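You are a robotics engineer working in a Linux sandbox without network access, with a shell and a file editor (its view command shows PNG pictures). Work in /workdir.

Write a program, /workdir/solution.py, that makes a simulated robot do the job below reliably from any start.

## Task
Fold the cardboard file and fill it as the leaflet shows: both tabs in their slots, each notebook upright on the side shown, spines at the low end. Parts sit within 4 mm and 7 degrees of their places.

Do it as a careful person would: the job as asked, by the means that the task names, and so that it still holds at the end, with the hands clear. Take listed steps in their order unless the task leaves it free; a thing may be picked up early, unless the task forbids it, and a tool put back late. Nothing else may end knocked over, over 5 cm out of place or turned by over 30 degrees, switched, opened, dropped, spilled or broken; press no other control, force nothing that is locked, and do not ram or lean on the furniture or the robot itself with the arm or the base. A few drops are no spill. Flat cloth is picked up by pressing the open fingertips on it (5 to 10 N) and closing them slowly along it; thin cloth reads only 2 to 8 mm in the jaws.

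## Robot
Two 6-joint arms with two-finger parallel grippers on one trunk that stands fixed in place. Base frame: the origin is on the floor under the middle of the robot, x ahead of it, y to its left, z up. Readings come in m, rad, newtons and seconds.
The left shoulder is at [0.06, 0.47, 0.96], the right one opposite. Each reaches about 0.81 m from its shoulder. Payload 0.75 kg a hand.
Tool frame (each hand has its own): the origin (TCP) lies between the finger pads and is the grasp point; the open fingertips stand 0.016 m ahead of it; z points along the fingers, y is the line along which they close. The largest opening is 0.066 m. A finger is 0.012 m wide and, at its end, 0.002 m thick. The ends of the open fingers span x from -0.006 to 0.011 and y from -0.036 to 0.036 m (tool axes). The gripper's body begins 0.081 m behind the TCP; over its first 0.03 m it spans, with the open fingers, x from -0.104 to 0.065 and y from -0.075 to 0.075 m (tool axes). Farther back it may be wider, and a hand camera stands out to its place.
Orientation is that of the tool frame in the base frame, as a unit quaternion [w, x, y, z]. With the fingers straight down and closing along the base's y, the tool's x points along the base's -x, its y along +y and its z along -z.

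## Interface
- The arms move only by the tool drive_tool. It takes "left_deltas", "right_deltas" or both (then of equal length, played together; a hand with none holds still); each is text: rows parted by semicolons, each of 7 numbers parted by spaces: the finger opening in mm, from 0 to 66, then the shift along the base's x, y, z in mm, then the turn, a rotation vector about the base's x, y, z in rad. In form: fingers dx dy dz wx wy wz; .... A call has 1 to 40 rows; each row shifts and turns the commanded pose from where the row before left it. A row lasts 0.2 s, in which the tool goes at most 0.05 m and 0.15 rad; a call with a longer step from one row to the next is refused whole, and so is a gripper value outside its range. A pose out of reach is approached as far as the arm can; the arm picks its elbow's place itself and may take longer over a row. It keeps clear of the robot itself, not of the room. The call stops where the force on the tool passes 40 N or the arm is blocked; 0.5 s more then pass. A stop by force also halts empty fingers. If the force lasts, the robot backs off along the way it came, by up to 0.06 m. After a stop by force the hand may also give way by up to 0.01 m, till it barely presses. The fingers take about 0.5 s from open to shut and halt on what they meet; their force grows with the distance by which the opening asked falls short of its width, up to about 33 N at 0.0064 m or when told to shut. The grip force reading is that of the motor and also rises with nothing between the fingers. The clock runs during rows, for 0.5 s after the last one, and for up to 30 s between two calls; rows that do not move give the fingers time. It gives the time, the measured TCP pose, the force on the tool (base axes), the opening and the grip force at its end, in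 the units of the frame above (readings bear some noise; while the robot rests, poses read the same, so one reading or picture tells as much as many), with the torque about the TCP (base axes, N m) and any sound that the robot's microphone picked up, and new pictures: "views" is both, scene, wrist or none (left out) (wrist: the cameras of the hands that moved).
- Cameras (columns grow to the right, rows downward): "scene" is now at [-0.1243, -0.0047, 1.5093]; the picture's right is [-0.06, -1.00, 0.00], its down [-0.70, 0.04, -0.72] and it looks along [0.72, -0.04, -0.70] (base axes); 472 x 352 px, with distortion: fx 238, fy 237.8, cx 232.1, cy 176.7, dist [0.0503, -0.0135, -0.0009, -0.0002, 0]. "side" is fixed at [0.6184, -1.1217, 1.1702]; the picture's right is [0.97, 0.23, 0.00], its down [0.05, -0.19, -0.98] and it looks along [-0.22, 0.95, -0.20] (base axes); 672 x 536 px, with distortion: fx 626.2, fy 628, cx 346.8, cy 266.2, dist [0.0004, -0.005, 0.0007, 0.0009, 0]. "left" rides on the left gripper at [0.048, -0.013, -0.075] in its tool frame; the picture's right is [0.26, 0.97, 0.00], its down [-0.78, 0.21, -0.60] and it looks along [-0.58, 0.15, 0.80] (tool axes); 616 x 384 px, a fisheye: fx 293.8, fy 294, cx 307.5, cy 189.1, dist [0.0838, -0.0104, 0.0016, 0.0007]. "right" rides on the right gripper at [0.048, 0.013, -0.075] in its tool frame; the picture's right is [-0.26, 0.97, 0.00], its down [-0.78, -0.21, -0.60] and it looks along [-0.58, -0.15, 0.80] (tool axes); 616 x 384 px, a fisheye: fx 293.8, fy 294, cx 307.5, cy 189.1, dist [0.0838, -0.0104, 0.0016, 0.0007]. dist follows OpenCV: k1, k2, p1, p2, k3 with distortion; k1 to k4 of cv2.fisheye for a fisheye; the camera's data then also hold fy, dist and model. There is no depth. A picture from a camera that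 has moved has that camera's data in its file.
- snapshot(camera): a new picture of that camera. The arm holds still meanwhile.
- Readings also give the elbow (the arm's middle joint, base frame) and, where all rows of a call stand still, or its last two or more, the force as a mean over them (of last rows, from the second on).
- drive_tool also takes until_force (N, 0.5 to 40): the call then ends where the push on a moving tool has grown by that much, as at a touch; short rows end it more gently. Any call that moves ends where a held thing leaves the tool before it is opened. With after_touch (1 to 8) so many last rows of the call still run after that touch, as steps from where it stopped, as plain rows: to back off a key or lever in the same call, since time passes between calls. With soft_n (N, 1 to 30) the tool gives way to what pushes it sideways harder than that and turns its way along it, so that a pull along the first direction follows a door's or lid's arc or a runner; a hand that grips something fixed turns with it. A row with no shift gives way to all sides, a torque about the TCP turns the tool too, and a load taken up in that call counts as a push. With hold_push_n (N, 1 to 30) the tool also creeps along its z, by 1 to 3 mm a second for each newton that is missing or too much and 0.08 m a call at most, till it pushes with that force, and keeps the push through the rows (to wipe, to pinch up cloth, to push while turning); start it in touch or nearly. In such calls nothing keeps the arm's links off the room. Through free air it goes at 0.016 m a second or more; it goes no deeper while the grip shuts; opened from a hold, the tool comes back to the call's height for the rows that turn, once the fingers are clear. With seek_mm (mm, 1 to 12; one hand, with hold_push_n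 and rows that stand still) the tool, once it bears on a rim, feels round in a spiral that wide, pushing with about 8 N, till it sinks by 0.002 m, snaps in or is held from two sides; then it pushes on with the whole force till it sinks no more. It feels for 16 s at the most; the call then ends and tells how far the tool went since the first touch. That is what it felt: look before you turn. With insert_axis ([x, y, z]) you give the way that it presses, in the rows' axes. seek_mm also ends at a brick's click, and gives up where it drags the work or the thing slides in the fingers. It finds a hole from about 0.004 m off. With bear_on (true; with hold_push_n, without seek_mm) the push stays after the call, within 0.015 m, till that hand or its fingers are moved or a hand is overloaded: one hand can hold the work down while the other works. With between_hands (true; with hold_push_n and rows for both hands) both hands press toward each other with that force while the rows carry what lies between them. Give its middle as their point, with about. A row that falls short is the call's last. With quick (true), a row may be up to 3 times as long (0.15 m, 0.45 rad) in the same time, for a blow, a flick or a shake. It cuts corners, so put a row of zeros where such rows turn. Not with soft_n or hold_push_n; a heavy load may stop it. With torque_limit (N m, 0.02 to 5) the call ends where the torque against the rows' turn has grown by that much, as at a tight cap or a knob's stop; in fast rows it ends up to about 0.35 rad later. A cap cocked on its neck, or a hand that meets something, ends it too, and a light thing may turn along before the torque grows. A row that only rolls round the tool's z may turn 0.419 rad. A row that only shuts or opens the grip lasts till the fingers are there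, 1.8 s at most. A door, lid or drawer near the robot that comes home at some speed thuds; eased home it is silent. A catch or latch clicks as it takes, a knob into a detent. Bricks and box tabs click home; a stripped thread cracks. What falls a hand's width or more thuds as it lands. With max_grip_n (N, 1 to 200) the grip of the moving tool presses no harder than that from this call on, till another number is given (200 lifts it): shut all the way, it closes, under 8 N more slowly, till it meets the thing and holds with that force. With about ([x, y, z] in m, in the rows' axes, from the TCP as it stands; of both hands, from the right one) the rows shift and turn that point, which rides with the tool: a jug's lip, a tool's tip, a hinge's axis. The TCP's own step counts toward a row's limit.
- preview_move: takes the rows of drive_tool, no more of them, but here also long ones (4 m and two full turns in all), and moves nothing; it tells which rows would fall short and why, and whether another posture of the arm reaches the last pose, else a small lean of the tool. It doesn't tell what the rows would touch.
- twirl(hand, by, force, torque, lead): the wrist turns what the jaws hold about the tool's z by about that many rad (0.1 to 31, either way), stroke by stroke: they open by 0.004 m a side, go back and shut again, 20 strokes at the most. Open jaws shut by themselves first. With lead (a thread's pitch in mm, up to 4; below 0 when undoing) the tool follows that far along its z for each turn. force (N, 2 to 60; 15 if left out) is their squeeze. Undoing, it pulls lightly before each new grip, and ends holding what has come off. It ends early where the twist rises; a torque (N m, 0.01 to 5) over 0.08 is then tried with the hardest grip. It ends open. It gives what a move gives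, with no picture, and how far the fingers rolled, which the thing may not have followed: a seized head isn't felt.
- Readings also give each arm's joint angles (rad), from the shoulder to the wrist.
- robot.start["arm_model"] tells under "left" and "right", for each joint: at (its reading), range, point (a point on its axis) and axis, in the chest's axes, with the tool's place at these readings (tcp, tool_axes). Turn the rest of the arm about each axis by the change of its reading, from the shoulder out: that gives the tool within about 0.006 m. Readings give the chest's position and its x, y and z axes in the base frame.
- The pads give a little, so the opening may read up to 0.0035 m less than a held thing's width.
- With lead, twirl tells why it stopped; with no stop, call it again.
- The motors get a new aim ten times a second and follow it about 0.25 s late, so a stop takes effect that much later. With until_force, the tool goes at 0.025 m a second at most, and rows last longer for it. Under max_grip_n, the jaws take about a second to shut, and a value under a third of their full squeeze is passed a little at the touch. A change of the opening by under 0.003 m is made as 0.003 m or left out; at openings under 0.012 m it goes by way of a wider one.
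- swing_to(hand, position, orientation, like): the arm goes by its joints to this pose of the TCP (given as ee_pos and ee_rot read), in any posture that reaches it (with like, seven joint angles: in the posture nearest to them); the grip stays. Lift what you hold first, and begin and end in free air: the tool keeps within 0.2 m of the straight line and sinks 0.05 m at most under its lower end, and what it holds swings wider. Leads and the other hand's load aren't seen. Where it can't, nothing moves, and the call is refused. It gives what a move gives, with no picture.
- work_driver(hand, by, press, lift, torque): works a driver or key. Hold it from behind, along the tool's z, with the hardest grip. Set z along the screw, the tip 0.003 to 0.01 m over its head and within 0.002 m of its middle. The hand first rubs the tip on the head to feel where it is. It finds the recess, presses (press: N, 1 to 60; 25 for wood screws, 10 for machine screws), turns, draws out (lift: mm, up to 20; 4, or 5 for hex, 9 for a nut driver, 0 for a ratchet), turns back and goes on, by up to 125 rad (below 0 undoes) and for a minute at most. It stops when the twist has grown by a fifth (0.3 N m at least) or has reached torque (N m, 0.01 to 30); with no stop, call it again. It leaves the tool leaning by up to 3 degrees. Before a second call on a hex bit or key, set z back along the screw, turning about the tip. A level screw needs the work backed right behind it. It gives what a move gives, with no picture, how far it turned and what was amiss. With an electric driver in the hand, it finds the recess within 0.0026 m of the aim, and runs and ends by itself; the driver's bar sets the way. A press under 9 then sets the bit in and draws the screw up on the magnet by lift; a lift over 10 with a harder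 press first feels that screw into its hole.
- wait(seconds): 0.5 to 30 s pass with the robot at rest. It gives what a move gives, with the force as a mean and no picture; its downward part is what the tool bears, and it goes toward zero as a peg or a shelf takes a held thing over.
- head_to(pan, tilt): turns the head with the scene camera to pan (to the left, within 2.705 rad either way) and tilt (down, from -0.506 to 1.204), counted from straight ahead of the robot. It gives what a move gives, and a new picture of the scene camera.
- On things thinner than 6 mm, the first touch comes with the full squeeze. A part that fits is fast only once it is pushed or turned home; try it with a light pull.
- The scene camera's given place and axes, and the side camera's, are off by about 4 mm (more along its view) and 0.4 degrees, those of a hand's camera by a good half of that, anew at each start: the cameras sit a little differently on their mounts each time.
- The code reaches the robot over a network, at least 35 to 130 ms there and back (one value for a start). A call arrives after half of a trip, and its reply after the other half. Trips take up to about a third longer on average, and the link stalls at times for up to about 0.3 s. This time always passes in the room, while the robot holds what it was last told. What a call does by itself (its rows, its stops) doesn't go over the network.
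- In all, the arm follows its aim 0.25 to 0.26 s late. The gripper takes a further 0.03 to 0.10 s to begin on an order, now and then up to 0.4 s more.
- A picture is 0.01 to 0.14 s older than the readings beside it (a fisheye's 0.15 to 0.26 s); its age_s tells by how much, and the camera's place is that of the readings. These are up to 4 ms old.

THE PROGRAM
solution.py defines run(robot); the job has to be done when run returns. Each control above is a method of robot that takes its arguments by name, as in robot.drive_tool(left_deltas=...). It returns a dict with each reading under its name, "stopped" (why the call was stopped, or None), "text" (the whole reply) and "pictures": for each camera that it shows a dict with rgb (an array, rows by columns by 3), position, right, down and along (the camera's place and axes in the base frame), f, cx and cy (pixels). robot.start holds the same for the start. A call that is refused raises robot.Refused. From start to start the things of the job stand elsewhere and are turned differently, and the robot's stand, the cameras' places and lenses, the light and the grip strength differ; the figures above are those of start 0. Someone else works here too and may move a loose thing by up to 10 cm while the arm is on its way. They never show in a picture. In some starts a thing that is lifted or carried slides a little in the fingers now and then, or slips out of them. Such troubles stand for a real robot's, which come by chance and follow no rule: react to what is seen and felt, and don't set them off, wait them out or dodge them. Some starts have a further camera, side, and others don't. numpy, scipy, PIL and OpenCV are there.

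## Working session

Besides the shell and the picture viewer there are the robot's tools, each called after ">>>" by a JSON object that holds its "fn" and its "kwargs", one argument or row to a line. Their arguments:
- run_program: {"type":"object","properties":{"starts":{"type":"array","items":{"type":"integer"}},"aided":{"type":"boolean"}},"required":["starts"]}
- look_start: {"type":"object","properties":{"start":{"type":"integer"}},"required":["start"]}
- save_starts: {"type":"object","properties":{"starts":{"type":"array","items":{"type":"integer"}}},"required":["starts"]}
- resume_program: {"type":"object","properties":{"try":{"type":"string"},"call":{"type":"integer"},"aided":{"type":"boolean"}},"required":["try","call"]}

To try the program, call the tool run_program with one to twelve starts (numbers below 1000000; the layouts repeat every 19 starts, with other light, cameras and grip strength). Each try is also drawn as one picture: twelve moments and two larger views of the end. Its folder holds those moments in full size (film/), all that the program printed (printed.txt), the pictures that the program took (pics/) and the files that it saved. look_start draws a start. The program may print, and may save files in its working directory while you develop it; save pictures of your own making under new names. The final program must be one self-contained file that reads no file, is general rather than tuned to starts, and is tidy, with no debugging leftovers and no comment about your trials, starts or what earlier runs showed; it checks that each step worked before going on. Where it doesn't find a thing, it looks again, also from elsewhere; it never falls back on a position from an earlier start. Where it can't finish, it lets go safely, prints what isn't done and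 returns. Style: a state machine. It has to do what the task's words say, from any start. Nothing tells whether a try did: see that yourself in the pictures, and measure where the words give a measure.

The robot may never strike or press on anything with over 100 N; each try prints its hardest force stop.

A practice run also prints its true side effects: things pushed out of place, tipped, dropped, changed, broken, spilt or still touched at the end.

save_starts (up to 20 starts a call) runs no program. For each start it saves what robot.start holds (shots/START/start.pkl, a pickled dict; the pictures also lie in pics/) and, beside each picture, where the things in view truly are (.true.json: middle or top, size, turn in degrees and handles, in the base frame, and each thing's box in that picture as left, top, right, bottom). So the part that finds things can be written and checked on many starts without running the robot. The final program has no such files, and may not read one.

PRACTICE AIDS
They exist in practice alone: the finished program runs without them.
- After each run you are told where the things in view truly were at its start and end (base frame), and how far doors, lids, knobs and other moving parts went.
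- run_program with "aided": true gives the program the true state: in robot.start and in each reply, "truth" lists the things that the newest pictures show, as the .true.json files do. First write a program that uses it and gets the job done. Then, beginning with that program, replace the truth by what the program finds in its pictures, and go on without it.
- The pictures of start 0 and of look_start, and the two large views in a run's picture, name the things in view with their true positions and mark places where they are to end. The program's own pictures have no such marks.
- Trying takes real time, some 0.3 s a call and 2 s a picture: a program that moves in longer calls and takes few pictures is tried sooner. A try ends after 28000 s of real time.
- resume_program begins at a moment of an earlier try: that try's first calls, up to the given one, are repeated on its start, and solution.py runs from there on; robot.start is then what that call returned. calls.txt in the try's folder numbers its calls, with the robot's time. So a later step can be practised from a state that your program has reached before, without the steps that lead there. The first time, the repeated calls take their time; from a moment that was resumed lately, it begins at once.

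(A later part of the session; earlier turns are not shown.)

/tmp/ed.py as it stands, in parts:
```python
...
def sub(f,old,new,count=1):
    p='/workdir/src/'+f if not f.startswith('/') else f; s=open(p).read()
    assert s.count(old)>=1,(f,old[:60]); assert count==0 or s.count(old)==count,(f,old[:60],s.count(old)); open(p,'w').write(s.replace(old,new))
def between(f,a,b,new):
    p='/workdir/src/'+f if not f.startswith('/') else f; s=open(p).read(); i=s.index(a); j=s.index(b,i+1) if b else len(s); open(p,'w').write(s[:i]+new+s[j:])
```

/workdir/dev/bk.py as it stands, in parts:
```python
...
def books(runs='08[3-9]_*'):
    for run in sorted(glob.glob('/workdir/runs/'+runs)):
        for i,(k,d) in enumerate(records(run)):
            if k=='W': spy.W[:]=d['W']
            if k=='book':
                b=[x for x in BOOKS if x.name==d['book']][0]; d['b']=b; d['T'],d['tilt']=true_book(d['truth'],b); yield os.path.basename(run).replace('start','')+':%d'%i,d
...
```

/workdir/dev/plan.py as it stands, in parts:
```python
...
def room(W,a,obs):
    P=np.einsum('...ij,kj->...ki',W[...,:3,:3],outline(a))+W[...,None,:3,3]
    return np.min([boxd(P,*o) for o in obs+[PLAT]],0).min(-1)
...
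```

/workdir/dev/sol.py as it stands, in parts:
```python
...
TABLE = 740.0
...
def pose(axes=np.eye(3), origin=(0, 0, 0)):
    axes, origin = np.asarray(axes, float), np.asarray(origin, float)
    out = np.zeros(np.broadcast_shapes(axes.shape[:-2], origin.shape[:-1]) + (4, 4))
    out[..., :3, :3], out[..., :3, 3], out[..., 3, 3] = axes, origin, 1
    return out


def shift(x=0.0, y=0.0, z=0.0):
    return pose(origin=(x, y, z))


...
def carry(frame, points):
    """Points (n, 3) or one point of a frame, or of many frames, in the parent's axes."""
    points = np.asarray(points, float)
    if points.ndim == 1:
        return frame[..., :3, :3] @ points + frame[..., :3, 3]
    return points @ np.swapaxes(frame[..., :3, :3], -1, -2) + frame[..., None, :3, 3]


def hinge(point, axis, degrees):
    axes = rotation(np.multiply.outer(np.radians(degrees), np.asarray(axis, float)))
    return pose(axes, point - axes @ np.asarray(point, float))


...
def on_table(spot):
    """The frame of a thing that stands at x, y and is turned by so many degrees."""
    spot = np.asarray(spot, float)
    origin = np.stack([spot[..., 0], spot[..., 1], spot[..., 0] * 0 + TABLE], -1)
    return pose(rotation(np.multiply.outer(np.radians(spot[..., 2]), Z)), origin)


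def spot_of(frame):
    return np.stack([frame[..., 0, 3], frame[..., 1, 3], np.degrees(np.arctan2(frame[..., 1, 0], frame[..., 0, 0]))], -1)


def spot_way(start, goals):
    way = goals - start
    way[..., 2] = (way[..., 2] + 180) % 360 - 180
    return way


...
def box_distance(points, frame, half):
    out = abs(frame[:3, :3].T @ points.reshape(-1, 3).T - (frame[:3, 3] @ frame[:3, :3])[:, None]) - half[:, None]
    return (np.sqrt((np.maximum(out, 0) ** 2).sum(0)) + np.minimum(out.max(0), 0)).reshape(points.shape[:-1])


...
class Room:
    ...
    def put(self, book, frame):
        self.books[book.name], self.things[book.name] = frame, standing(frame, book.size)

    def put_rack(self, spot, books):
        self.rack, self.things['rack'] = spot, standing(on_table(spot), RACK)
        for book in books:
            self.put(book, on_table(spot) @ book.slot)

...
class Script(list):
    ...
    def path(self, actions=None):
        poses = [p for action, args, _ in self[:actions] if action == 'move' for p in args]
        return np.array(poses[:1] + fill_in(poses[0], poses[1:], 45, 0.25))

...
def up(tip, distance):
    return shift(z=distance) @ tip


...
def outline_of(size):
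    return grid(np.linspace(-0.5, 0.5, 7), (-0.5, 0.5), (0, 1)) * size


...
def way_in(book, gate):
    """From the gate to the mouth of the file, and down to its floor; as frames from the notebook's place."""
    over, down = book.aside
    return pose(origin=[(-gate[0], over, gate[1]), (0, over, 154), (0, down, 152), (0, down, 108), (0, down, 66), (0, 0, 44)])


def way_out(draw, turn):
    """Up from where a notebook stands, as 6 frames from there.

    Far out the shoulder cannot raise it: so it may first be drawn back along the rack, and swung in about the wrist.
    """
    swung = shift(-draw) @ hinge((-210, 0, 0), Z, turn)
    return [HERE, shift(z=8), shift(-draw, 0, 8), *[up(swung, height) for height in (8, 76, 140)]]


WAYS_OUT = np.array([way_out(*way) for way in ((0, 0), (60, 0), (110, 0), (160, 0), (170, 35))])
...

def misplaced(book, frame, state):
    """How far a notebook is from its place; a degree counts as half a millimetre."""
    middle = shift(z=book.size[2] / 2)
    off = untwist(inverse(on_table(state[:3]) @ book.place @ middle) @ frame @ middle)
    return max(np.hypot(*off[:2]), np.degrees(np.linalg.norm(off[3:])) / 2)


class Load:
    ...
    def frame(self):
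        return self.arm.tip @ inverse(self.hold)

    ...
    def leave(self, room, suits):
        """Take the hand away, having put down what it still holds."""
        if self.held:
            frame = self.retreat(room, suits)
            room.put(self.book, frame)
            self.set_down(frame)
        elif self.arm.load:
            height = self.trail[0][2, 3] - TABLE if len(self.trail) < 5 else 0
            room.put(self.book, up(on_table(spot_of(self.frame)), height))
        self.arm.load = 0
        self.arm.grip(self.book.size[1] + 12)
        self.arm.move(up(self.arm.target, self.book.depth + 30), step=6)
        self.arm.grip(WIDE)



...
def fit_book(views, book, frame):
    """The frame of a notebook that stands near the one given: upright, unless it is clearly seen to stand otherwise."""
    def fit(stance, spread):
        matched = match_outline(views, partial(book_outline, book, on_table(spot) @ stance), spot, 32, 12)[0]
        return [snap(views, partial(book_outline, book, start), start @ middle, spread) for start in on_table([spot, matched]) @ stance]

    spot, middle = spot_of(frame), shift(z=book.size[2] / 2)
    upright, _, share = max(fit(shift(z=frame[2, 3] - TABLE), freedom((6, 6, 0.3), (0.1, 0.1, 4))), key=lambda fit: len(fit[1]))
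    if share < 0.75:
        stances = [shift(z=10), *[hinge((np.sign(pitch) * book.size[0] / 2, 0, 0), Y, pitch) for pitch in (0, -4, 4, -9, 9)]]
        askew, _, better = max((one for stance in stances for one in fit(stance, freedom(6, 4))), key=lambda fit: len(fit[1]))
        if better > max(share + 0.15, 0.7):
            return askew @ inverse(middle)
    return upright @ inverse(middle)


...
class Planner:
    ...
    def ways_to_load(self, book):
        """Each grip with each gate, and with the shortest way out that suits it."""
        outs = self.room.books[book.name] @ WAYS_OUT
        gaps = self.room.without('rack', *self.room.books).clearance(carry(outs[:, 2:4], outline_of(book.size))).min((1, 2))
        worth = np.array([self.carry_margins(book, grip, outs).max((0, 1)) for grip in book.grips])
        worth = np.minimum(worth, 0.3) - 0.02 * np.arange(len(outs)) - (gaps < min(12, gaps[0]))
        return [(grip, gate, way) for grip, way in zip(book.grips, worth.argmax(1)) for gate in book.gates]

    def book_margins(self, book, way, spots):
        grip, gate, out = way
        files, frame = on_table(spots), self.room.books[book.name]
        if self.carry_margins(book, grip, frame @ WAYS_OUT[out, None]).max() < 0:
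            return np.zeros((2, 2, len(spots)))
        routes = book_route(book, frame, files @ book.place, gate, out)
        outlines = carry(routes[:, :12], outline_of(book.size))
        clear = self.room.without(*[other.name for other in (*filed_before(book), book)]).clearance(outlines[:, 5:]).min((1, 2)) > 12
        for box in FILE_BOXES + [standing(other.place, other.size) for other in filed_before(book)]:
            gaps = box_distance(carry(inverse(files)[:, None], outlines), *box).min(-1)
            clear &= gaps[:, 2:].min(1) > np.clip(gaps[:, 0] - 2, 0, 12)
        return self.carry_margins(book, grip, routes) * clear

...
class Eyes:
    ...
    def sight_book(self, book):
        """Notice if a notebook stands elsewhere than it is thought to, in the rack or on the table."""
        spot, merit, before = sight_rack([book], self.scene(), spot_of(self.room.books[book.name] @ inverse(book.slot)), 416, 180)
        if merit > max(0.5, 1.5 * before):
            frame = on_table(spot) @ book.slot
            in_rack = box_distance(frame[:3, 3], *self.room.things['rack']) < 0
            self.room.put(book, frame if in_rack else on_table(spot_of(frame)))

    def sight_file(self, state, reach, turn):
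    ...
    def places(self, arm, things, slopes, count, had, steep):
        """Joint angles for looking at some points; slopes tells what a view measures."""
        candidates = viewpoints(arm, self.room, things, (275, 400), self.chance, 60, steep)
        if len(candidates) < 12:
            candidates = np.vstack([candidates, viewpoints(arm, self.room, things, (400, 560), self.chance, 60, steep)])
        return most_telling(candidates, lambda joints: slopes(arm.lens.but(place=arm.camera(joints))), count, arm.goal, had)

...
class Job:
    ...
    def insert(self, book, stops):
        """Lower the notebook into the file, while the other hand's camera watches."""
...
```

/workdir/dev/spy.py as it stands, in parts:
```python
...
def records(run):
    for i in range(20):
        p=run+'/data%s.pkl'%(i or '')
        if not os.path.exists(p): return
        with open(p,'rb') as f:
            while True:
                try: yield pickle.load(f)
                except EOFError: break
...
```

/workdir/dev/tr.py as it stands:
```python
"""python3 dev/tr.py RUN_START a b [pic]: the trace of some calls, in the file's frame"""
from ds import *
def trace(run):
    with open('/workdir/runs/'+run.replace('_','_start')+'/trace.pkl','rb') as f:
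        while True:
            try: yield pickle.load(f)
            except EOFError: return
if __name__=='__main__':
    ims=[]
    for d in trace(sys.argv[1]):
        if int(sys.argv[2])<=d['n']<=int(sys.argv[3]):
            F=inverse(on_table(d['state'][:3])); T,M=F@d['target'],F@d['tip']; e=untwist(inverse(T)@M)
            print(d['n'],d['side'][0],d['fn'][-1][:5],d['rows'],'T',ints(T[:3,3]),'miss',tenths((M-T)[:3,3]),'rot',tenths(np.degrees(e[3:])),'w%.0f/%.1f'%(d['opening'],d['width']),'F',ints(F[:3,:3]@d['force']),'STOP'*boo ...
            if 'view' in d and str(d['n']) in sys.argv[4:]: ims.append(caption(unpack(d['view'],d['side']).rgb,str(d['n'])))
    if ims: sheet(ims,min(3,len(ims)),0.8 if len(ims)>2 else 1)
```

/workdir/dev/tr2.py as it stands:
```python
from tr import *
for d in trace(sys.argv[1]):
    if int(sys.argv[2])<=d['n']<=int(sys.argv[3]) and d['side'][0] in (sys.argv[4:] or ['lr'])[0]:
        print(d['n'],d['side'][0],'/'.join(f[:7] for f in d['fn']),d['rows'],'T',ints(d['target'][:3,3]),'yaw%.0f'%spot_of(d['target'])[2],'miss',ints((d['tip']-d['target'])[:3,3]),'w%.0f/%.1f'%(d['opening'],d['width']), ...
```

```bash
cd /workdir; cat > dev/edit.py <<'E'
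from ed import *
sub('68_survey','better > max(share + 0.15, 0.7)','better > max(share + 0.2, 0.55)')
between('65_books','def way_out(','def misplaced(','''def ways_out(book, frame):
    """The ways up from where a notebook stands, each as 6 frames.

    Far out the shoulder cannot raise it: so it may first be drawn back along the rack, and swung in about the wrist.
    """
    level = up(on_table(spot_of(frame)), carry(frame, outline_of(book.size)[::2])[:, 2].max() - TABLE)
    ways = []
    for draw, turn in ((0, 0), (60, 0), (110, 0), (160, 0), (170, 35)):
        swung = level @ shift(-draw) @ hinge((-210, 0, 0), Z, turn)
        ways.append([frame, up(level, 8), level @ shift(-draw, 0, 8), *[up(swung, height) for height in (8, 76, 140)]])
    return np.array(ways)


def book_route(book, frame, places, gate, way):
    """A notebook's frames on the way to each place: 6 to lift it; 6 across to the gate; then in."""
    out = ways_out(book, frame)[way]
    start, height = spot_of(out[-1]), out[-1, 2, 3] - TABLE
    down = places[:, None] @ way_in(book, gate)
    t = np.linspace(1 / 6, 5 / 6, 5)[:, None]
    across = on_table(start + spot_way(start, spot_of(down[:, 0]))[:, None] * t)
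    across = across @ pose(origin=Z * (height + np.minimum(2 * t, 1) * (gate[1] - height)))
    return np.concatenate([np.broadcast_to(out, (len(places), 6, 4, 4)), across, down, places[:, None]], 1)


''')
sub('65_books','''            height = self.trail[0][2, 3] - TABLE if len(self.trail) < 5 else 0
            room.put(self.book, up(on_table(spot_of(self.frame)), height))
''','''            room.stand(self.book, spot_of(self.frame))
''')
sub('70_plan','outs = self.room.books[book.name] @ WAYS_OUT','outs = ways_out(book, self.room.books[book.name])')
sub('70_plan','frame @ WAYS_OUT[out, None]','ways_out(book, frame)[out, None]')
sub('50_room','''    def put_rack(self''','''    def stand(self, book, spot):
        """Put a notebook on the table, or on the rack's floor if that is at the spot."""
        in_rack = box_distance(on_table(spot)[:3, 3], *self.things['rack']) < 1
        self.put(book, up(on_table(spot), in_rack * book.slot[2, 3]))

    def put_rack(self''')
sub('75_eyes','''            frame = on_table(spot) @ book.slot
            in_rack = box_distance(frame[:3, 3], *self.room.things['rack']) < 0
            self.room.put(book, frame if in_rack else on_table(spot_of(frame)))
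''','''            self.room.stand(book, spot_of(on_table(spot) @ book.slot))
''')
E
python3 dev/edit.py && python3 dev/build.py; grep -n "WAYS_OUT" dev/*.py | grep -v sol.py; cat dev/pl3.py; sed -n 1,60p src/60_moves.py
```

```text
dev/edit.py:32:sub('70_plan','outs = self.room.books[book.name] @ WAYS_OUT','outs = ways_out(book, self.room.books[book.name])')
dev/edit.py:33:sub('70_plan','frame @ WAYS_OUT[out, None]','ways_out(book, frame)[out, None]')
from ds import *
from multiprocessing import Pool
class A:
    def __init__(s,h,room): s.side=h; s.reach=Reach(h); s.room=room
R={int(r[2][0].split('_')[1])%19:r[2] for r in pickle.load(open('/workdir/dev/S.pkl','rb'))}
def setup(s):
    k,st,room=R[s]; room.reserved=[]; room.things.update(TRUNK); room.file_states=[]; room.things['wall']=(room.things['leaflet'][0]@inverse(LEAFLET)@shift(y=250),np.array([500,50,900]))
    P=Planner(room,A('left',room),A('right',room)); P.left.partner,P.right.partner=P.right,P.left; return st,room,P
def one(s):
    st,room,P=setup(s); txt='%d %s:'%(s,st[:3].round().astype(int)); t=time.time(); steps=FOLDS+list(BOOKS)
    for i,f in enumerate(steps):
        for hop in range(3):
            if P.best_ease(f,st,st[None,:3])[0]>EASY-0.03 or f is BOOKS[1]: break
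            r=P.relocation([x for x in steps[i:i+4] if x is not BOOKS[1]],st,[])
            if r is None: break
            st=st.copy(); st[:3]=spot_of(on_table(st[:3])@r[1].carried[-1]); txt+=' %d>%s%s'%(i,r[0].side[0],st[:3].round().astype(int))
        e=P.ease(f,st,st[None,:3])[:,0]; k=(np.minimum(e,.3)-.005*np.arange(len(e))).argmax()
        if e[k]<0.17 or isinstance(f,Book): txt+=' %d:%s(%.2f)'%(i,P.ways_to_load(f)[k] if isinstance(f,Book) else k,e[k])
        if isinstance(f,Fold): st=altered(st,f.result)
        else: room.put(f,on_table(st[:3])@f.place)
    return ' '.join(txt.split()).replace(', ',',').replace('[ ','[').replace('np.int64','')+' %.0fs'%(time.time()-t)
if __name__=='__main__':
    for r in Pool(2).imap(one,list(map(int,sys.argv[1:])) or range(19)): print(r,flush=True)

# ------------------------------------------------------------ folding moves
# A move is a script of fingertip poses in the file's frame: z along the fingers, y as they close.

FINGER_BACK = np.array([(s * x, -y, -z) for s in (-1, 1) for x, y, z in ((6, 2, 0), (10, 12.5, 20), (14, 29, 45))])


class Script(list):
    """Actions of an arm that move one panel of the file, with all that hangs on it."""

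    def __init__(self, state, panel):
        super().__init__()
        self.state, self.panel = state, panel
        self.carried = (HERE,)  # the frames that the whole file passes through
        self.aloft = None       # poses of the hand, and where parts of the file then stand high
        self.approach = None    # how many actions bring the hand to the card
        self.holds = []         # grips for the other hand, of which one must hold the file meanwhile

    def go(self, *poses, opening=None, step=20, angle=0.1):
        self.append(('move', poses, dict(opening=opening, step=step, angle=angle)))
        return self

    def engage(self):
        self.approach = self.approach or len(self)
        return self

    def do(self, action, *args):
        self.engage().append((action, args, {}))
        return self

    def path(self, actions=None):
        poses = [p for action, args, _ in self[:actions] if action == 'move' for p in args]
        return np.array(poses[:1] + fill_in(poses[0], poses[1:], 45, 0.25))

    def card_gaps(self, path, panels):
        """How near the gripper's body comes to some panels, for both ways round."""
        balls = carry(shift(z=TABLE) @ np.array([path, path @ FLIP]), BODY[:, :3])
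        gaps = card_distance(np.r_[0, 0, 0, self.state[3:]], balls) - BODY[:, 3:]
        return gaps[..., panels].min((1, 2, 3), initial=np.inf)

    def margins(self, arm, spots):
        """How easily an arm plays this with the file at some spots: by flip, wrist posture and spot."""
        path, approach = self.path(), self.path(self.approach)
        pushed = [('ear', s, self.panel[1]) for s in (FIRST, SECOND) if self.panel[0] == 'outer']
        still = [self.panel not in ('floor', *lineage(name)) and name not in pushed for name in PANELS]
        gaps = np.minimum(self.card_gaps(approach, slice(None)), self.card_gaps(path, still))
        files = on_table(spots)[:, None]
        margins = np.minimum(arm.reach.margins(files @ path, arm.room), 0.13 + 0.015 * gaps[:, None, None])
        if self.aloft:
            fair = margins.max((0, 1)) > 0
            gaps = arm.reach.link_gaps(files[fair] @ self.aloft[0], carry(files[fair], self.aloft[1])).min(1)
            margins[..., fair] = np.minimum(margins[..., fair], 0.008 * (gaps - 70))
        return margins

    def hold_margins(self, arm, spots):
        """How easily the other arm takes each hold, clear of this one: by hold and spot."""
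        files, path, out = on_table(spots)[:, None], self.path(), []
        mine = body_balls(path)
        for hold in self.holds:
            tip = hold.path()[-1:]
```

```bash
cd /workdir; (timeout 1500 python3 dev/pl3.py 10 0 1 6 16 17 8 13 15 18 2 3 4 5 7 9 11 12 > dev/p1.txt 2>&1 &); sed -n 60,405p src/60_moves.py
```

```text
            tip = hold.path()[-1:]
            margin, others = hold.margins(arm.partner, spots).max((0, 1)), body_balls(tip)
            fair = files[margin > 0]
            links = np.minimum(arm.reach.link_gaps(fair @ path[::2], carry(fair, others[:, :3])).min(1),
                               arm.partner.reach.link_gaps(fair @ tip, carry(fair, mine[::3, :3]))[:, 0])
            margin[margin > 0] = np.minimum(margin[margin > 0], 0.008 * (links - 90))
            out.append(np.minimum(margin, 0.01 * ball_gaps(mine, others).min()))
        return np.array(out)


def hand(tip, along, closing):
    z = unit(along)
    y = unit(closing - z * (z @ closing))
    return pose(np.array([np.cross(y, z), y, z]).T, tip)


def back(tip, distance):
    return tip @ shift(z=-distance)


def up(tip, distance):
    return shift(z=distance) @ tip


def face_hold(point, heading):
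    """The fingers lie on both faces of the flat card and point along a heading."""
    return hand((*point, CARD / 2), (*cs(heading), 0), Z)


def at_angle(state, name, hold):
    """Where a hold on a panel is, as a function of that panel's crease."""
    return lambda angle: panel_frame(name, altered(state, {name: angle})) @ hold


def sweep(where, start, end, n=5):
    return [where(angle) for angle in np.linspace(start, end, n)]


def hook_ear(state, s, press, grip):
    """One fingertip holds the side down while the other lifts the low ear by its edge."""
    crease = np.array([-EAR_X, 58 * s, 0])
    anchor, ear = crease + (30, 0, CARD), EAR_TIP - EAR_X

    def jaws(angle, gap=0):
        edge = crease + (ear + gap) * np.array([-cs(angle)[0], 0, cs(angle)[1]])
        closing = unit(edge - anchor)
        return hand((anchor + edge) / 2, closing * closing[2] - Z, closing)

    script = Script(state, ('ear', s, LOW)).go(up(jaws(0), 70), opening=64).go(up(jaws(0, 6), 12)).go(jaws(0, 6), step=4)
    script.do('press', press).do('grip', 38, grip).do('press', 20).go(*sweep(jaws, 0, 65)[1:], angle=0.05)
    return script.do('pause', 1).do('loosen').go(up(jaws(65), 70))


def scoop(state, name, edge, heading, slope, depth, nip, spare):
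    """Slide one finger under a panel's edge and shut on it while raising it to the hand's slope."""
    rest = state[SLOT[name]]
    slope = max(slope, rest)
    tip = at_angle(state, name, face_hold(edge, heading))(slope)
    along, normal = tip[:3, 2], tip[:3, 1]
    inward = unit(np.cross(panel_frame(name, state)[:3, :3] @ PANELS[name].axis, Z))
    inward *= np.sign(inward @ along)

    def rim(angle):
        return at_angle(state, name, shift(*edge))(angle)[:3, 3]

    def under(angle, opening):
        return pose(tip[:3, :3], rim(angle) + deep * along + opening / 2 * normal)

    lowest = (FINGER_BACK @ tip[2, :3]).min()
    deep = np.clip((rim(rest)[2] + lowest - 2) / -along[2], 2, depth)
    angles = np.linspace(rest, slope, 5)
    wedge = deep * np.tan(np.radians(slope - angles)) + CARD
    wide = np.clip(wedge[0] + spare, 24, 64)
    before = shift(*-(18 + deep * (along @ inward)) * inward) @ under(rest, wide)
    closing = np.linspace(wide, wedge[0], 4)[1:]
    script = Script(state, name).go(up(before, 60), opening=wide).go(before).go(under(rest, wide), step=8)
    script.go(*[under(rest, w) for w in closing], opening=closing, step=50).do('grip', 0, nip)
    script.go(*map(under, angles[1:], wedge[1:]), step=50)
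    script.do('grip', 12).go(back(under(slope, 8), deep - depth), step=5).do('grip', 0, FULL)
    return script, face_hold(edge + depth * cs(heading), heading), slope


def let_go(script, tip, opening, distance):
    return script.do('grip', opening).go(back(tip, distance), up(back(tip, distance), 35))


def start_side(state, s, slope, skew, roll):
    """Roll a flat side up by its low ear, so that a finger fits under it afterwards."""
    side, ear = ('side', s), ('ear', s, LOW)
    script, hold, slope = scoop(state, ear, np.array([-EAR_TIP, 62 * s]), -skew * s, slope, 20, 12, 13)
    script.panel = side

    def at(ear_angle, side_angle):
        return panel_frame(ear, altered(state, {ear: ear_angle, side: side_angle})) @ hold

    end = at(46, 0.38 * roll)
    script.go(at(50, 12), at(40, 25), at(38, roll), angle=0.07).do('pause', 0.5).go(at(38, 0.6 * roll), end)
    return let_go(script, end, 22, 45)


def raise_side(state, s, x, skew, slope):
    name = 'side', s
    script, hold, slope = scoop(state, name, np.array([x, s * side_top(x)]), (skew - 90) * s, slope, 36, 22, 22)
    at = at_angle(state, name, hold)
    script.go(*sweep(at, slope, 102, 6)).do('pause', 0.5).go(*sweep(at, 102, 54))
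    return let_go(script, at(54), 24, 60)


def fold_side(state, s, skew, slope):
    """Fold a side well past upright, or it springs out of the walls later.

    The fingers lie across the low ear's crease and keep it flat, so that it does not meet the floor.
    """
    name = 'side', s
    script, hold, slope = scoop(state, name, np.array([-93 - skew / 6, 87 * s]), (skew - 90) * s, slope, 28, 22, 22)
    at = at_angle(state, name, hold)
    script.go(*sweep(at, slope, 124, 7)).do('pause', 0.5).go(*sweep(at, 124, 68))
    return let_go(script, at(68), 26, 55)


def fold_ear(state, s, e, skew, far=122, rest=68):
    """Grip an ear from above and turn it far enough to stay near an angle."""
    name, top = ('ear', s, e), 142 if e == TALL else 79
    heading = -s * (90 + e * skew)
    at = at_angle(state, name, face_hold((e * (116 - skew / 4), s * (top - 20)), heading))
    start = at(state[SLOT[name]])
    script = Script(state, name).go(back(start, 65), opening=24).go(start, step=10).do('grip', 0, FULL)
    script.go(*sweep(at, state[SLOT[name]], far, 8)).do('pause', 0.5).go(*sweep(at, far, rest))
    return script.do('grip', 14).go(back(at(rest), 65))


def take_side(state, s, x, skew, panel='floor', depth=25):
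    """Grip a raised side by its faces."""
    at = at_angle(state, ('side', s), face_hold((x, s * (side_top(x) - depth)), (skew - 90) * s))
    rest = at(state[SLOT['side', s]])
    return Script(state, panel).go(back(rest, depth + 47), opening=36).go(rest, step=12).do('grip', 0, FULL), at, rest


def fold_outer_wall(state, e, s, x, skew, slide):
    """Stand the file on its end: the table folds the strip that lies on it."""
    script, _, rest = take_side(state, s, x, skew * e)
    t = np.linspace(0, 1, 7)
    lift, angle = (15, 96) if e == TALL else (9, 103)
    way = np.outer(t, -e * slide * X) + np.outer(np.minimum(2 * t, (2 + t) / 3), lift * Z)
    script.carried = pose(origin=way) @ hinge((e * WALL_X[e][0], 0, 0), e * Y, angle * t)
    tipped = script.carried @ rest
    strip = [along_strip(-e, strip_angles(state, -e), d) for d in np.linspace(-40, WALL_X[-e][3] - WALL_X[-e][2], 4)]
    script.aloft = tipped, carry(script.carried, [(-e * x, 0, z) for x, z in strip])
    script.go(*tipped).do('pause', 1).go(*tipped[::-1])
    return script.do('grip', 36).go(back(rest, 72))


def along_strip(e, angles, distance):
    """How far out and how high a point of the inner wall is."""
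    x = WALL_X[e]
    lengths = (x[1] - x[0], x[2] - x[1], distance)
    return np.array([x[0], CARD / 2]) + cs(np.cumsum(angles)) @ lengths


def over_end(e, point, pitch, across=True):
    """A hand in the middle plane; at a pitch of 90 it points down, at less it points inward."""
    along = np.array([-e * cs(pitch)[0], 0, -cs(pitch)[1]])
    return hand((e * point[0], 0, point[1]), along, Y if across else np.cross(Y, along))


def holds_for(state, e):
    """How the other hand may keep the file from sliding while one end is worked on."""
    places = ((10, 30), (10, 0), (25, 55), (0, -25)) if e == TALL else ((55, 15), (45, 40), (65, -10), (66, -35))
    holds = [take_side(state, s, x, skew * e)[0] for s in (FIRST, SECOND) for x, skew in places]
    return holds + [take_low_wall(state, skew)[0] for skew in (0, 30, -30) if e == TALL and latched(state, LOW)]


def take_low_wall(state, skew):
    tip = hand((3.4 - WALL_X[LOW][0] - 40 * cs(state[SLOT['outer', LOW]])[0], 0, 34), (0, cs(skew)[1], -cs(skew)[0]), X)
    return Script(state, 'floor').go(back(tip, 95), opening=40).go(tip, step=12).do('grip', 0, FULL), tip


def curl_wall(state, e, pitch, skew):
    """Push the strip up with shut fingers, over and down into the file, so that it bends at its top."""
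    outer, bent = state[SLOT['outer', e]], strip_angles(state, e)[1:].sum()
    spot, beyond, stands = (80, 70, (76, 75, 72, 65, 55)) if e == TALL else (36, 50, (100, 97, 90, 80, 68))
    first = np.clip(outer + bent - 10, 25, pitch)
    under = over_end(e, (0, 0), first)
    under = pose(rotation(np.radians(skew) * unit(np.cross(under[:3, 2], Y)) * e)) @ under
    over = pose(rotation(np.radians(0.35 * skew) * X * e)) @ over_end(e, (0, 0), pitch)

    def at(outer, bend, gap=0):
        x, z = along_strip(e, (outer, 0.93 * bend, 0.07 * bend), spot) + (5.5 + gap) * cs(outer + bend - 90)
        return shift(e * x, 0, z) @ blend(under, over, np.interp(outer + bend, (first + 10, 190), (0, 1)))

    start = at(outer, bent, 10)
    shapes = [(stand, bend) for stand, bend in zip(stands, (20, 55, 100, 130, 161)) if bend > bent + 15]
    script = Script(state, ('outer', e)).go(back(start, beyond), opening=0).go(start, step=12).engage()
    for a, b in zip([(outer, bent), *shapes], shapes):
        script.go(*[at(*shape) for shape in np.linspace(a, b, 3)[1:]], step=9)
    script.holds = holds_for(state, e)
    return script.do('pause', 0.5).go(up(at(*shapes[-1], 10), 2 * spot + 15), step=12)


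def straddle_wall(state, e, pitch, stand):
    """Put the open fingers over the curled strip and stand it up between them; gives where the outer one then is."""
    rest = strip_angles(state, e)
    wide, gap, height = (64, 14, 34) if e == TALL else (40, 7, 13)

    def apex(outer):
        return along_strip(e, (outer, 0, 0), WALL_X[e][1] - WALL_X[e][2])

    def over(point, pitch, deep, gap):
        return over_end(e, point + (CARD / 2 + gap - wide / 2) * cs(pitch - 90) - deep * cs(pitch), pitch, False)

    touch = (wide - 6) * np.tan(np.radians(rest.sum() - 90 - pitch))
    deep = max(touch + 8, 0.4 * (wide - 6))
    script = Script(state, ('outer', e)).go(over(apex(rest[0]), pitch, min(touch, 0) - 45, gap), opening=wide)
    script.go(over(apex(rest[0]), pitch, touch - 8, gap), step=12).engage()
    script.go(*[over(apex(rest[0] + t * (stand - rest[0])), pitch + t * (90 - pitch),
                     deep + t * (0.68 * (wide - 6) - deep), gap * max(0, 1 - 3 * t)) for t in np.linspace(0, 1, 7)], step=8)
    finger = max(WALL_X[e][0], apex(stand)[0]) + CARD / 2
    script.holds = holds_for(state, e)
    return script.go(upright(e, finger, wide, height), step=6).do('go_on_alone'), finger


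def upright(e, outer_finger, opening, height):
    return over_end(e, (outer_finger - opening / 2, height), 90, False)


def seat_tab(script, e, finger, height):
    """Let the tab drop into its slot, then stroke down the doubled wall, which takes the inner one home."""
    script.do('grip', 14).go(upright(e, finger, 10, height)).do('grip', 0, 5)
    script.go(upright(e, finger, 10, height - 8), step=2).do('pause', 0.5)
    script.do('grip', 14, FULL).do('grip', 20).do('grip', 40)
    return script.go(upright(e, finger + 18, 40, height), upright(e, finger + 18, 40, 152 if e == TALL else 92))


def latch_low_wall(state, pitch):
    script, finger = straddle_wall(state, LOW, pitch, 92)
    for opening in (33, 29, 26, 22, 19, 16, 13, 10):
        script.go(upright(LOW, finger, opening, 13), opening=opening, step=50)
    return seat_tab(script.do('grip', 0, FULL), LOW, finger, 14)


def latch_tall_wall(state, pitch, stand):
    """The wall leans while the fingers close: the tab then digs in and bends the second crease, but does not jam."""
    def astride(outer, opening):
        point = (WALL_X[TALL][0], CARD / 2) + 38 * cs(outer) + (opening - CARD) / 2 * cs(outer + 90)
        return over_end(TALL, point, outer, False)

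    script, finger = straddle_wall(state, TALL, pitch, stand)
    shut = WALL_X[TALL][0] + CARD / 2
    for opening in (57, 52, 47, 42, 37, 33, 29, 26):
        script.go(upright(TALL, np.interp(opening, (10, 116 - stand), (shut, finger)), opening, 34), opening=opening, step=50)
    script.go(astride(72, 26), step=6, angle=0.06)
    for opening in (22, 19, 16, 13):
        script.go(astride(72, opening), opening=opening)
    script.do('grip', 0, FULL).do('press', 8).go(astride(82, 10), astride(94, 10), step=4, angle=0.05).do('pause', 0.5)
    return seat_tab(script.do('grip', 13).do('grip', 0).do('press', 0), TALL, shut, 40)


def stand_side(state, s, x, skew):
    """Bring a side upright, so that its ears slide into the doubled end walls."""
    script, at, _ = take_side(state, s, x, skew, ('side', s), 30)
    script.do('press', 9).go(*sweep(at, state[SLOT['side', s]], 95), step=8).do('pause', 0.5)
    return script.go(at(90)).do('press', 0).do('grip', 24).go(back(at(90), 75))


def ways_to_slide(state, carried):
    """Scripts that slide the file through some frames: by a flat strip's edges, by a side or by the low wall."""
    goal, scripts = carried[-1], []

    def add(script, tip, opening, retreat):
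        script.carried = carried
        script.go(*carried @ up(tip, 3), goal @ tip, step=18, angle=0.08).do('grip', opening).go(back(goal @ tip, retreat))
        scripts.append(script)

    for pitch in (90, 110, 70):
        for e, x in ((LOW, 188), (TALL, 245), (TALL, 315)):
            if abs(strip_angles(state, e)).max() < 6:
                tip = over_end(e, (x, 0.5), pitch)
                script = Script(state, 'floor').go(up(tip, 60), opening=WIDE).go(up(tip, 12)).go(tip, step=4)
                add(script.do('press', 4).do('grip', 0, 22).do('press', 0), tip, WIDE, 60)
    for s in (FIRST, SECOND):
        for x, skew in ((30, 0), (40, 35), (20, -35)) if state[SLOT['side', s]] > 33 else ():
            script, _, tip = take_side(state, s, x, skew)
            add(script, tip, 30, 72)
    for skew in (0, 30, -30) if latched(state, LOW) else ():
        add(*take_low_wall(state, skew), 40, 95)
    return scripts


END_WORD = {LOW: 'low', TALL: 'tall'}
Fold = namedtuple('Fold', 'name done moves result')


def above(angles):
    """A test for whether any of some creases has passed its angle."""
    return lambda state: any(state[SLOT[name]] > angle for name, angle in angles.items())


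def out_of_the_way(ear, side_folded, state):
    return state[SLOT[ear]] < 45 or side_folded(state)


def moves(make, *choices):
    return lambda state: [make(state, *choice) for choice in choices]


def plan_folds():
    """The folds in their order: how to tell that one is done, the ways to do it, and what it leaves."""
    sides, folds = ((FIRST, 'first'), (SECOND, 'second')), []
    for s, word in sides:
        side, low = ('side', s), ('ear', s, LOW)
        ways = [(s, *way, roll) for roll in (58, 52) for way in ((52, 15), (55, 25), (48, 0), (58, 35))]
        folds += [Fold(f'lift the {word} low ear', above({low: 19, side: 13}), moves(hook_ear, (s, 9, 13), (s, 4, 16), (s, 14, 22)), {low: 30}),
                  Fold(f'lift the {word} side', above({side: 13}), moves(start_side, *ways), {side: 22})]
    for s, word in sides:
        ways = [(s, x, skew, slope) for slope in (55, 65) for x, skew in ((45, 20), (70, 0), (45, 40), (70, -20))]
        folds.append(Fold(f'raise the {word} side', above({('side', s): 38}), moves(raise_side, *ways), {('side', s): 48}))
        ways = [(s, *way) for way in ((40, 62), (28, 58), (50, 66), (40, 70), (15, 58), (28, 68))]
        done = above({('side', s): 57, **{('ear', other, TALL): 30 for other, _ in sides}})
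        low, unbend = ('ear', s, LOW), [(s, LOW, skew, -8, 20) for skew in (15, 35, 0, 50)]
        folds += [Fold(f'ease back the {word} low ear', partial(out_of_the_way, low, done), moves(fold_ear, *unbend), {low: 22}),
                  Fold(f'fold the {word} side', done, moves(fold_side, *ways), {('side', s): 64, low: 17})]
    for e, end in ((TALL, 'tall'), (LOW, 'low')):
        for s, word in sides:
            ways = [(s, e, skew) for skew in (15, 35, 0, 50)]
            folds.append(Fold(f'fold the {word} {end} ear', above({('ear', s, e): 42}), moves(fold_ear, *ways), {('ear', s, e): 63}))
    for e, word, holds in ((TALL, 'tall', ((40, 45), (20, 35), (66, 55), (40, 55))), (LOW, 'low', ((0, 20), (-20, 10), (40, 30)))):
        ways = [(e, s, *hold, slide) for slide in (0, 110, 220) for hold in holds for s in (FIRST, SECOND)]
        folds.append(Fold(f'raise the {word} wall', above({('outer', e): 28}), moves(fold_outer_wall, *ways),
                          {('outer', e): 35 if e == TALL else 47}))
    latches = {LOW: moves(latch_low_wall, (55,), (62,)),
               TALL: moves(latch_tall_wall, *[(pitch, stand) for pitch in (55, 62) for stand in (62, 66)])}
    for e, word, curled in ((LOW, 'low', (53, 68, 14)), (TALL, 'tall', (45, 84, 2))):
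        strip = ('outer', e), ('top', e), ('inner', e)
        ways = [(e, pitch, skew) for skew in (0, 35, -35, 65, -65) for pitch in (98, 72)]
        shut = {**dict(zip(strip, (86, 89, 90))), **{('ear', s, e): 86 for s, _ in sides}}
        folds += [Fold(f'curl the {word} wall', partial(curled_over, e=e), moves(curl_wall, *ways), dict(zip(strip, curled))),
                  Fold(f'latch the {word} wall', partial(latched, e=e), latches[e], shut)]
    for s, word in sides:
        ways = [(s, x, skew) for x in (30, 0) for skew in (0, 25, -25, 45, -45)]
        folds.append(Fold(f'stand the {word} side', above({('side', s): 85}), moves(stand_side, *ways),
                          {('side', s): 90, ('outer', LOW): 90, ('outer', TALL): 90}))
    return folds


FOLDS = plan_folds()
```

```bash
cd /workdir; sed -n 1,40p runs/096_start240/out.txt | cut -c1-200
```

```text
  51 begin                        @376,296,-107 F 0/0/0 S 0/0/0 L 0/0/0 T 0/0/0? 
  70 lift first low ear:0(0.48)   @373,291,-106 F 0/19/0 S 0/0/0 L 0/0/0 T 0/0/0? 
  94 lift first side:0(0.40)      @369,280,-104 F 20/20/0 S 1/0/0 L 0/0/0 T 0/0/0 
 114 lift second low ear:0(0.69)  @365,274,-104 F 20/20/0 S 0/26/0 L 0/0/0 T 0/0/0 
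 138 lift second side:0(0.38)     @366,267,-104 F 20/20/0 S 22/27/0 L 0/0/0 T 0/0/0? 
 156 slide l 440,440,-70          @444,441,-69 F 20/20/0 S 22/27/0 L 0/0/0 T 0/0/0 
 180 raise first side:3(0.45)     @443,440,-69 F 49/20/0 S 23/27/0 L 1/0/0 T 0/0/0 
 205 fold first side:0(0.34)      @446,441,-69 F 64/14/0 S 22/27/0 L 0/1/0 T 0/0/0 
 229 raise second side:6(0.30)    @441,439,-70 F 61/14/0 S 43/27/0 L 0/1/0 T 0/0/0 
 252 fold second side:0(0.45)     @444,440,-70 F 60/14/0 S 66/14/0 L 0/1/0 T 0/0/0? 
 269 fold first tall ear:0(0.49)  @439,440,-68 F 62/14/63 S 65/14/0 L 1/1/0 T 0/0/0 
 289 slide l 420,460,-100         @421,461,-100 F 62/14/63 S 65/14/0 L 0/0/0 T 0/0/0? 
 307 fold second tall ear:0(0.44) @429,462,-104 F 62/14/63 S 64/14/63 L 1/0/0 T 0/0/0 
 325 fold first low ear:1(0.37)   @427,461,-105 F 62/64/63 S 64/14/63 L 1/0/0 T 0/0/0 
 345 fold second low ear:0(0.42)  @428,460,-103 F 62/64/63 S 61/60/63 L 0/0/0? T 0/0/0 v3 
 364 raise tall wall:0(0.43)      @433,453,-106 F 61/64/63 S 56/60/62 L 1/0/0? T 34/1/1 
 381 raise low wall:4(0.40)       @433,457,-105 F 61/64/63 S 56/60/62 L 47/1/1 T 37/1/1 
 397 slide l 360,160,-130         @365,165,-128 F 61/64/63 S 56/60/62 L 45/1/1 T 35/1/1 
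 428 curl low wall:0(0.35)        @364,170,-129 F 54/64/63 S 55/62/62 L 52/72/6 T 35/1/1 
 475 latch low wall:0(0.34)       @370,85,-145 F 51/64/63 S 54/60/62 L 42/28/7 T 36/5/4 TILT 12 e4 yaw+6 !lwt+56,liw+87 v4 thud
 494 slide l 360,140,-130         @362,140,-130 F 51/64/63 S 54/60/62 L 42/28/7 T 36/1/1 !low-5,lwt+47,liw+94 v3 
 511 slide l 360,160,-130         @358,161,-130 F 51/64/63 S 54/60/62 L 42/28/7 T 35/1?/1? !lwt+47,liw+96 
 537 latch low wall:1(0.09)       @357,161,-130 F 51/64/63 S 54/60/62 L 40/45/11 T 35/1/1 v3 STOP the force on the tool passed its limit at 47 N RECOVER(the hand met something on its way to the card)
 565 curl low wall:1(0.40)        @357,164,-130 F 51/55/63 S 53/56/62 L 47/65/11 T 35/1/1 
 582 slide l 520,180,-70          @521,180,-70 F 51/55/63 S 53/56/62 L 47/64/11 T 35/1/1? !fste+10 
 626 latch low wall:0(0.44)       @527,178,-70 F 52/86/63 S 53/86/62 L 86/83/96 T 34/1/1 slip slip click slip
 643 slide l 400,120,100          @399,117,100 F 52/86/63 S 53/86/62 L 87/82/97 T 33/1/1 
 674 curl tall wall:1(0.47)       @400,118,101 F 52/86/63 S 53/86/63 L 87/81/98 T 46/85/2 
 730 latch tall wall:0(0.35)      @400,118,101 F 52/86/85 S 52/86/85 L 86/81/99 T 85/88/92 slip slip click
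 750 stand first side:2(0.36)     @400,116,100 F 91/89/89 S 52/89/89 L 90/81/98 T 90/88/92 
 767 slide l 420,40,70            @417,39,70 F 91/89/89 S 52/89/89 L 90/81/98 T 90/88/92 
 791 stand second side:0(0.43)    @421,41,71 F 91/89/89 S 91/89/89 L 90/81/98 T 90/88/92 v4 
   orange r2 true tilt 0.0 err -1.3,0.6,0.1 yaw -0.3 seen 0.0,-0.0  
   orange held2 true @-0.4,8.2,161.5 yaw 1.0 tilt 1.0 err 0.3,2.2,0.4 yaw -0.6 seen -0.2,0.9  
   orange held2 true @-0.3,5.1,147.5 yaw 1.0 tilt 1.0 err -0.2,0.2,-1.9 yaw -0.6 seen 0.4,0.6  (file err -0.0,-0.2,0.2)
   orange l2 true @0.7,1.5,-0.5 yaw 1.0 tilt 0.0 err -0.2,1.0,0.1 yaw -0.2 seen 0.0,0.1  (file err -0.1,0.3,0.2)
   orange l2 true @0.7,-1.2,-0.5 yaw -0.1 tilt 0.0 err 0.5,1.2,0.4 yaw 0.4 seen 0.0,0.0  (file err -0.3,-0.1,0.3 v4)
 910 orange:(30, 2),(0, 160),0(0.27) @422,42,71 F 91/89/89 S 91/89/89 L 90/81/98 T 90/88/92 v4 (file err 0.1,-0.1,0.2 v4) (file err 0.0,-0.2,0.2 v4)
   orange l2 true @0.7,-1.2,-0.5 yaw -0.1 tilt 0.0 err -0.5,0.7,-0.0 yaw -0.1 seen 0.0,-0.0  
   green r2 true tilt 0.0 err -1.3,0.1,-0.9 yaw -0.1 seen -0.0,0.1  
```

```bash
cd /workdir; python3 dev/tr2.py 096_240 428 470 | cut -c1-150; ls runs/096_start240 runs/096_start240/film | head -40
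```

```text
428 l look/grip 1 T 441,296,977 yaw46 miss 0,0,1 w66/65.9 F -8,2,-3 
430 l travel/swing 1 T 460,289,836 yaw141 miss 2,0,1 w66/65.9 F -8,1,1 
431 l look/grip 1 T 460,289,836 yaw141 miss 2,0,1 w66/65.9 F -8,0,2 
432 r travel/swing 1 T 415,33,966 yaw-137 miss 0,0,2 w66/65.9 F -12,-9,-4 
433 r travel/swing 1 T 415,33,876 yaw-137 miss 1,1,2 w66/65.9 F 3,2,2 
434 r fold/grip 1 T 415,33,876 yaw-137 miss 0,0,-1 w36/35.9 F 0,-1,2 
435 r fold/move 1 T 415,33,876 yaw-137 miss 0,0,-1 w36/35.9 F -1,-1,2 
436 r fold/move 6 T 396,72,819 yaw-137 miss 1,2,2 w36/35.9 F -9,-9,2 
437 r fold/grip 1 T 396,72,819 yaw-137 miss 2,3,1 w0/1.9 F -9,-10,1 
438 l fold/grip 1 T 460,289,836 yaw141 miss 4,0,1 w40/40.0 F -3,2,2 
439 l fold/move 1 T 460,289,836 yaw141 miss 4,0,1 w40/40.0 F -3,0,1 
440 l fold/move 4 T 446,272,806 yaw141 miss 2,1,1 w40/40.0 F 2,0,2 
441 l fold/move 16 T 412,229,777 yaw141 miss 2,3,-2 w40/40.2 F 5,-3,-2 
442 l fold/move 4 T 413,230,753 yaw141 miss 2,2,1 w40/40.2 F 1,-1,4 
443 r release/press 4 T 396,72,819 yaw-137 miss 2,4,1 w0/1.9 F -6,-6,1 
444 r release/grip 1 T 396,72,819 yaw-137 miss 1,4,1 w26/25.9 F 2,2,0 
445 r release/move 5 T 420,29,887 yaw-137 miss 0,-3,-5 w26/25.9 F 10,9,-2 
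446 r release/grip 1 T 420,29,887 yaw-137 miss 0,-3,-5 w66/65.9 F 4,3,2 
447 r park/swing 1 T 339,-37,1134 yaw-124 miss 1,1,-4 w66/65.9 F 1,0,-4 
448 r park/swing 1 T 456,-458,1102 yaw-179 miss 2,1,-2 w66/65.9 F 7,-1,4 
449 l fold/move 1 T 415,233,753 yaw141 miss 0,1,-1 w33/33.2 F 1,0,2 
450 l fold/move 1 T 416,235,753 yaw141 miss 0,1,-1 w29/28.4 F -4,1,2 
451 l fold/move 1 T 417,236,753 yaw141 miss 0,1,-2 w26/27.8 F -6,2,2 
452 l fold/move 1 T 419,237,753 yaw141 miss 1,-1,0 w22/26.7 F -8,3,4 
453 l fold/move 1 T 419,239,753 yaw141 miss 1,-2,1 w19/26.7 F -7,4,4 
454 l fold/move 1 T 420,240,753 yaw141 miss 1,-3,1 w16/26.7 F -4,0,5 
455 l fold/move 1 T 421,241,753 yaw141 miss 1,-3,2 w13/26.7 F -4,1,6 
456 l fold/move 1 T 422,242,753 yaw141 miss 1,-2,1 w10/26.7 F -5,1,5 
457 l fold/grip 1 T 422,242,753 yaw141 miss 2,-2,1 w0/26.5 F -5,1,5 
458 l fold/grip 1 T 422,242,753 yaw141 miss 2,-3,1 w14/26.5 F 1,0,2 
459 l fold/move 1 T 422,242,754 yaw141 miss 1,-2,1 w14/26.5 F -1,0,-1 
460 l fold/grip 1 T 422,242,754 yaw141 miss 2,0,1 w0/27.0 F 1,-1,-2 
461 l fold/move 4 T 422,242,746 yaw141 miss 6,-3,6 w0/27.8 F -3,2,10 
462 l fold/pause 1 T 422,242,746 yaw141 miss 6,-3,6 w0/27.8 F -4,3,11 
463 l fold/grip 1 T 422,242,746 yaw141 miss 6,-3,7 w14/25.9 F 0,1,4 
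464 l fold/grip 1 T 422,242,746 yaw141 miss 6,-3,6 w20/25.9 F 0,0,4 
465 l fold/grip 1 T 422,242,746 yaw141 miss 6,-4,6 w40/40.0 F 2,-1,1 
466 l fold/move 5 T 424,244,832 yaw141 miss 1,2,-3 w40/40.0 F -1,2,-4 
467 l fold/grip 1 T 424,244,832 yaw141 miss 2,2,-1 w66/65.9 F 1,0,-4 
468 l travel/swing 1 T 286,269,950 yaw59 miss 0,-1,-2 w66/65.9 F 3,-5,1 
469 l look/grip 1 T 286,269,950 yaw59 miss 0,-1,-2 w66/65.9 F 4,-5,-1 
470 l travel/swing 1 T 440,252,999 yaw21 miss -1,0,1 w66/65.9 F -8,3,-4 
runs/096_start240:
calls.txt
data.pkl
data1.pkl
data2.pkl
data3.pkl
film
film.png
out.txt
pics
printed.txt
solution.py
start.pkl
trace.pkl

runs/096_start240/film:
00_0s.png
01_91s.png
02_188s.png
03_354s.png
04_572s.png
05_724s.png
06_982s.png
07_1301s.png
08_1547s.png
09_1720s.png
10_1959s.png
11_2071s.png
```

```bash
cd /workdir; sed -n 455,480p runs/096_start240/calls.txt | cut -c1-200; python3 - <<'E'
import sys; sys.path.insert(0,'dev')
from vv import *
R=list(records('/workdir/runs/096_start240'))
for i,(k,d) in enumerate(R):
    if k in('file','hover') and ('low wall' in d['doing'] or 'slide' in d['doing']): print(i,k,d['doing'],d['true'][:3])
E
```

```text
455 899.7 s drive_tool
456 900.5 s drive_tool
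457 902.1 s drive_tool
458 902.9 s drive_tool
459 904.2 s drive_tool
460 906.1 s drive_tool
461 907.2 s wait
462 909.4 s drive_tool
463 910.2 s drive_tool
464 911.2 s drive_tool
465 912.8 s drive_tool
466 913.8 s drive_tool
467 916.8 s swing_to
468 917.5 s drive_tool
469 919.6 s swing_to
470 920.4 s drive_tool
471 935.9 s swing_to
472 936.7 s drive_tool
473 961.6 s swing_to
474 962.4 s drive_tool
475 982.1 s snapshot
476 1000.0 s swing_to
477 1001.1 s swing_to
478 1001.9 s drive_tool
479 1003.0 s drive_tool
480 1003.8 s drive_tool
13 hover slide l 440,440,-70 [ 366.   267.4 -104.2]
14 file slide l 440,440,-70 [444.  441.5 -69.2]
25 hover slide l 420,460,-100 [439.  440.  -67.6]
26 file slide l 420,460,-100 [421.3 460.6 -99.8]
35 hover raise low wall:4(0.40) [ 433.   453.4 -105.6]
36 file raise low wall:4(0.40) [ 433.1  457.  -105. ]
37 hover slide l 360,160,-130 [ 433.1  457.  -105. ]
38 file slide l 360,160,-130 [ 364.8  165.1 -127.9]
39 hover curl low wall:0(0.35) [ 364.8  165.1 -127.9]
40 file curl low wall:0(0.35) [ 364.3  169.6 -128.6]
41 hover latch low wall:0(0.34) [ 364.3  169.6 -128.6]
42 file latch low wall:0(0.34) [ 370.2   85.4 -145. ]
43 hover slide l 360,140,-130 [ 375.1   84.2 -138.8]
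44 file slide l 360,140,-130 [ 361.8  139.9 -130. ]
45 hover slide l 360,160,-130 [ 361.8  139.9 -130. ]
46 file slide l 360,160,-130 [ 358.4  161.  -130. ]
47 hover latch low wall:1(0.09) [ 358.5  159.5 -129.4]
48 file latch low wall:1(0.09) [ 357.2  161.2 -129.9]
49 hover curl low wall:1(0.40) [ 357.2  161.2 -129.9]
50 file curl low wall:1(0.40) [ 357.5  163.7 -130.4]
51 hover slide l 520,180,-70 [ 357.5  163.7 -130.4]
52 file slide l 520,180,-70 [521.  180.2 -70. ]
53 hover latch low wall:0(0.44) [498.7 181.8 -86.2]
54 file latch low wall:0(0.44) [526.8 178.  -70.2]
55 hover slide l 400,120,100 [526.8 178.  -70.2]
56 file slide l 400,120,100 [399.  117.1 100. ]
63 hover slide l 420,40,70 [400.1 115.7 100.5]
64 file slide l 420,40,70 [417.5  39.1  70.2]
```

```bash
cd /workdir; python3 dev/vv.py 096_240:40/0 096_240:41 096_240:42 096_240:44/01; cat dev/p1.txt
```

```text
(no output)
```

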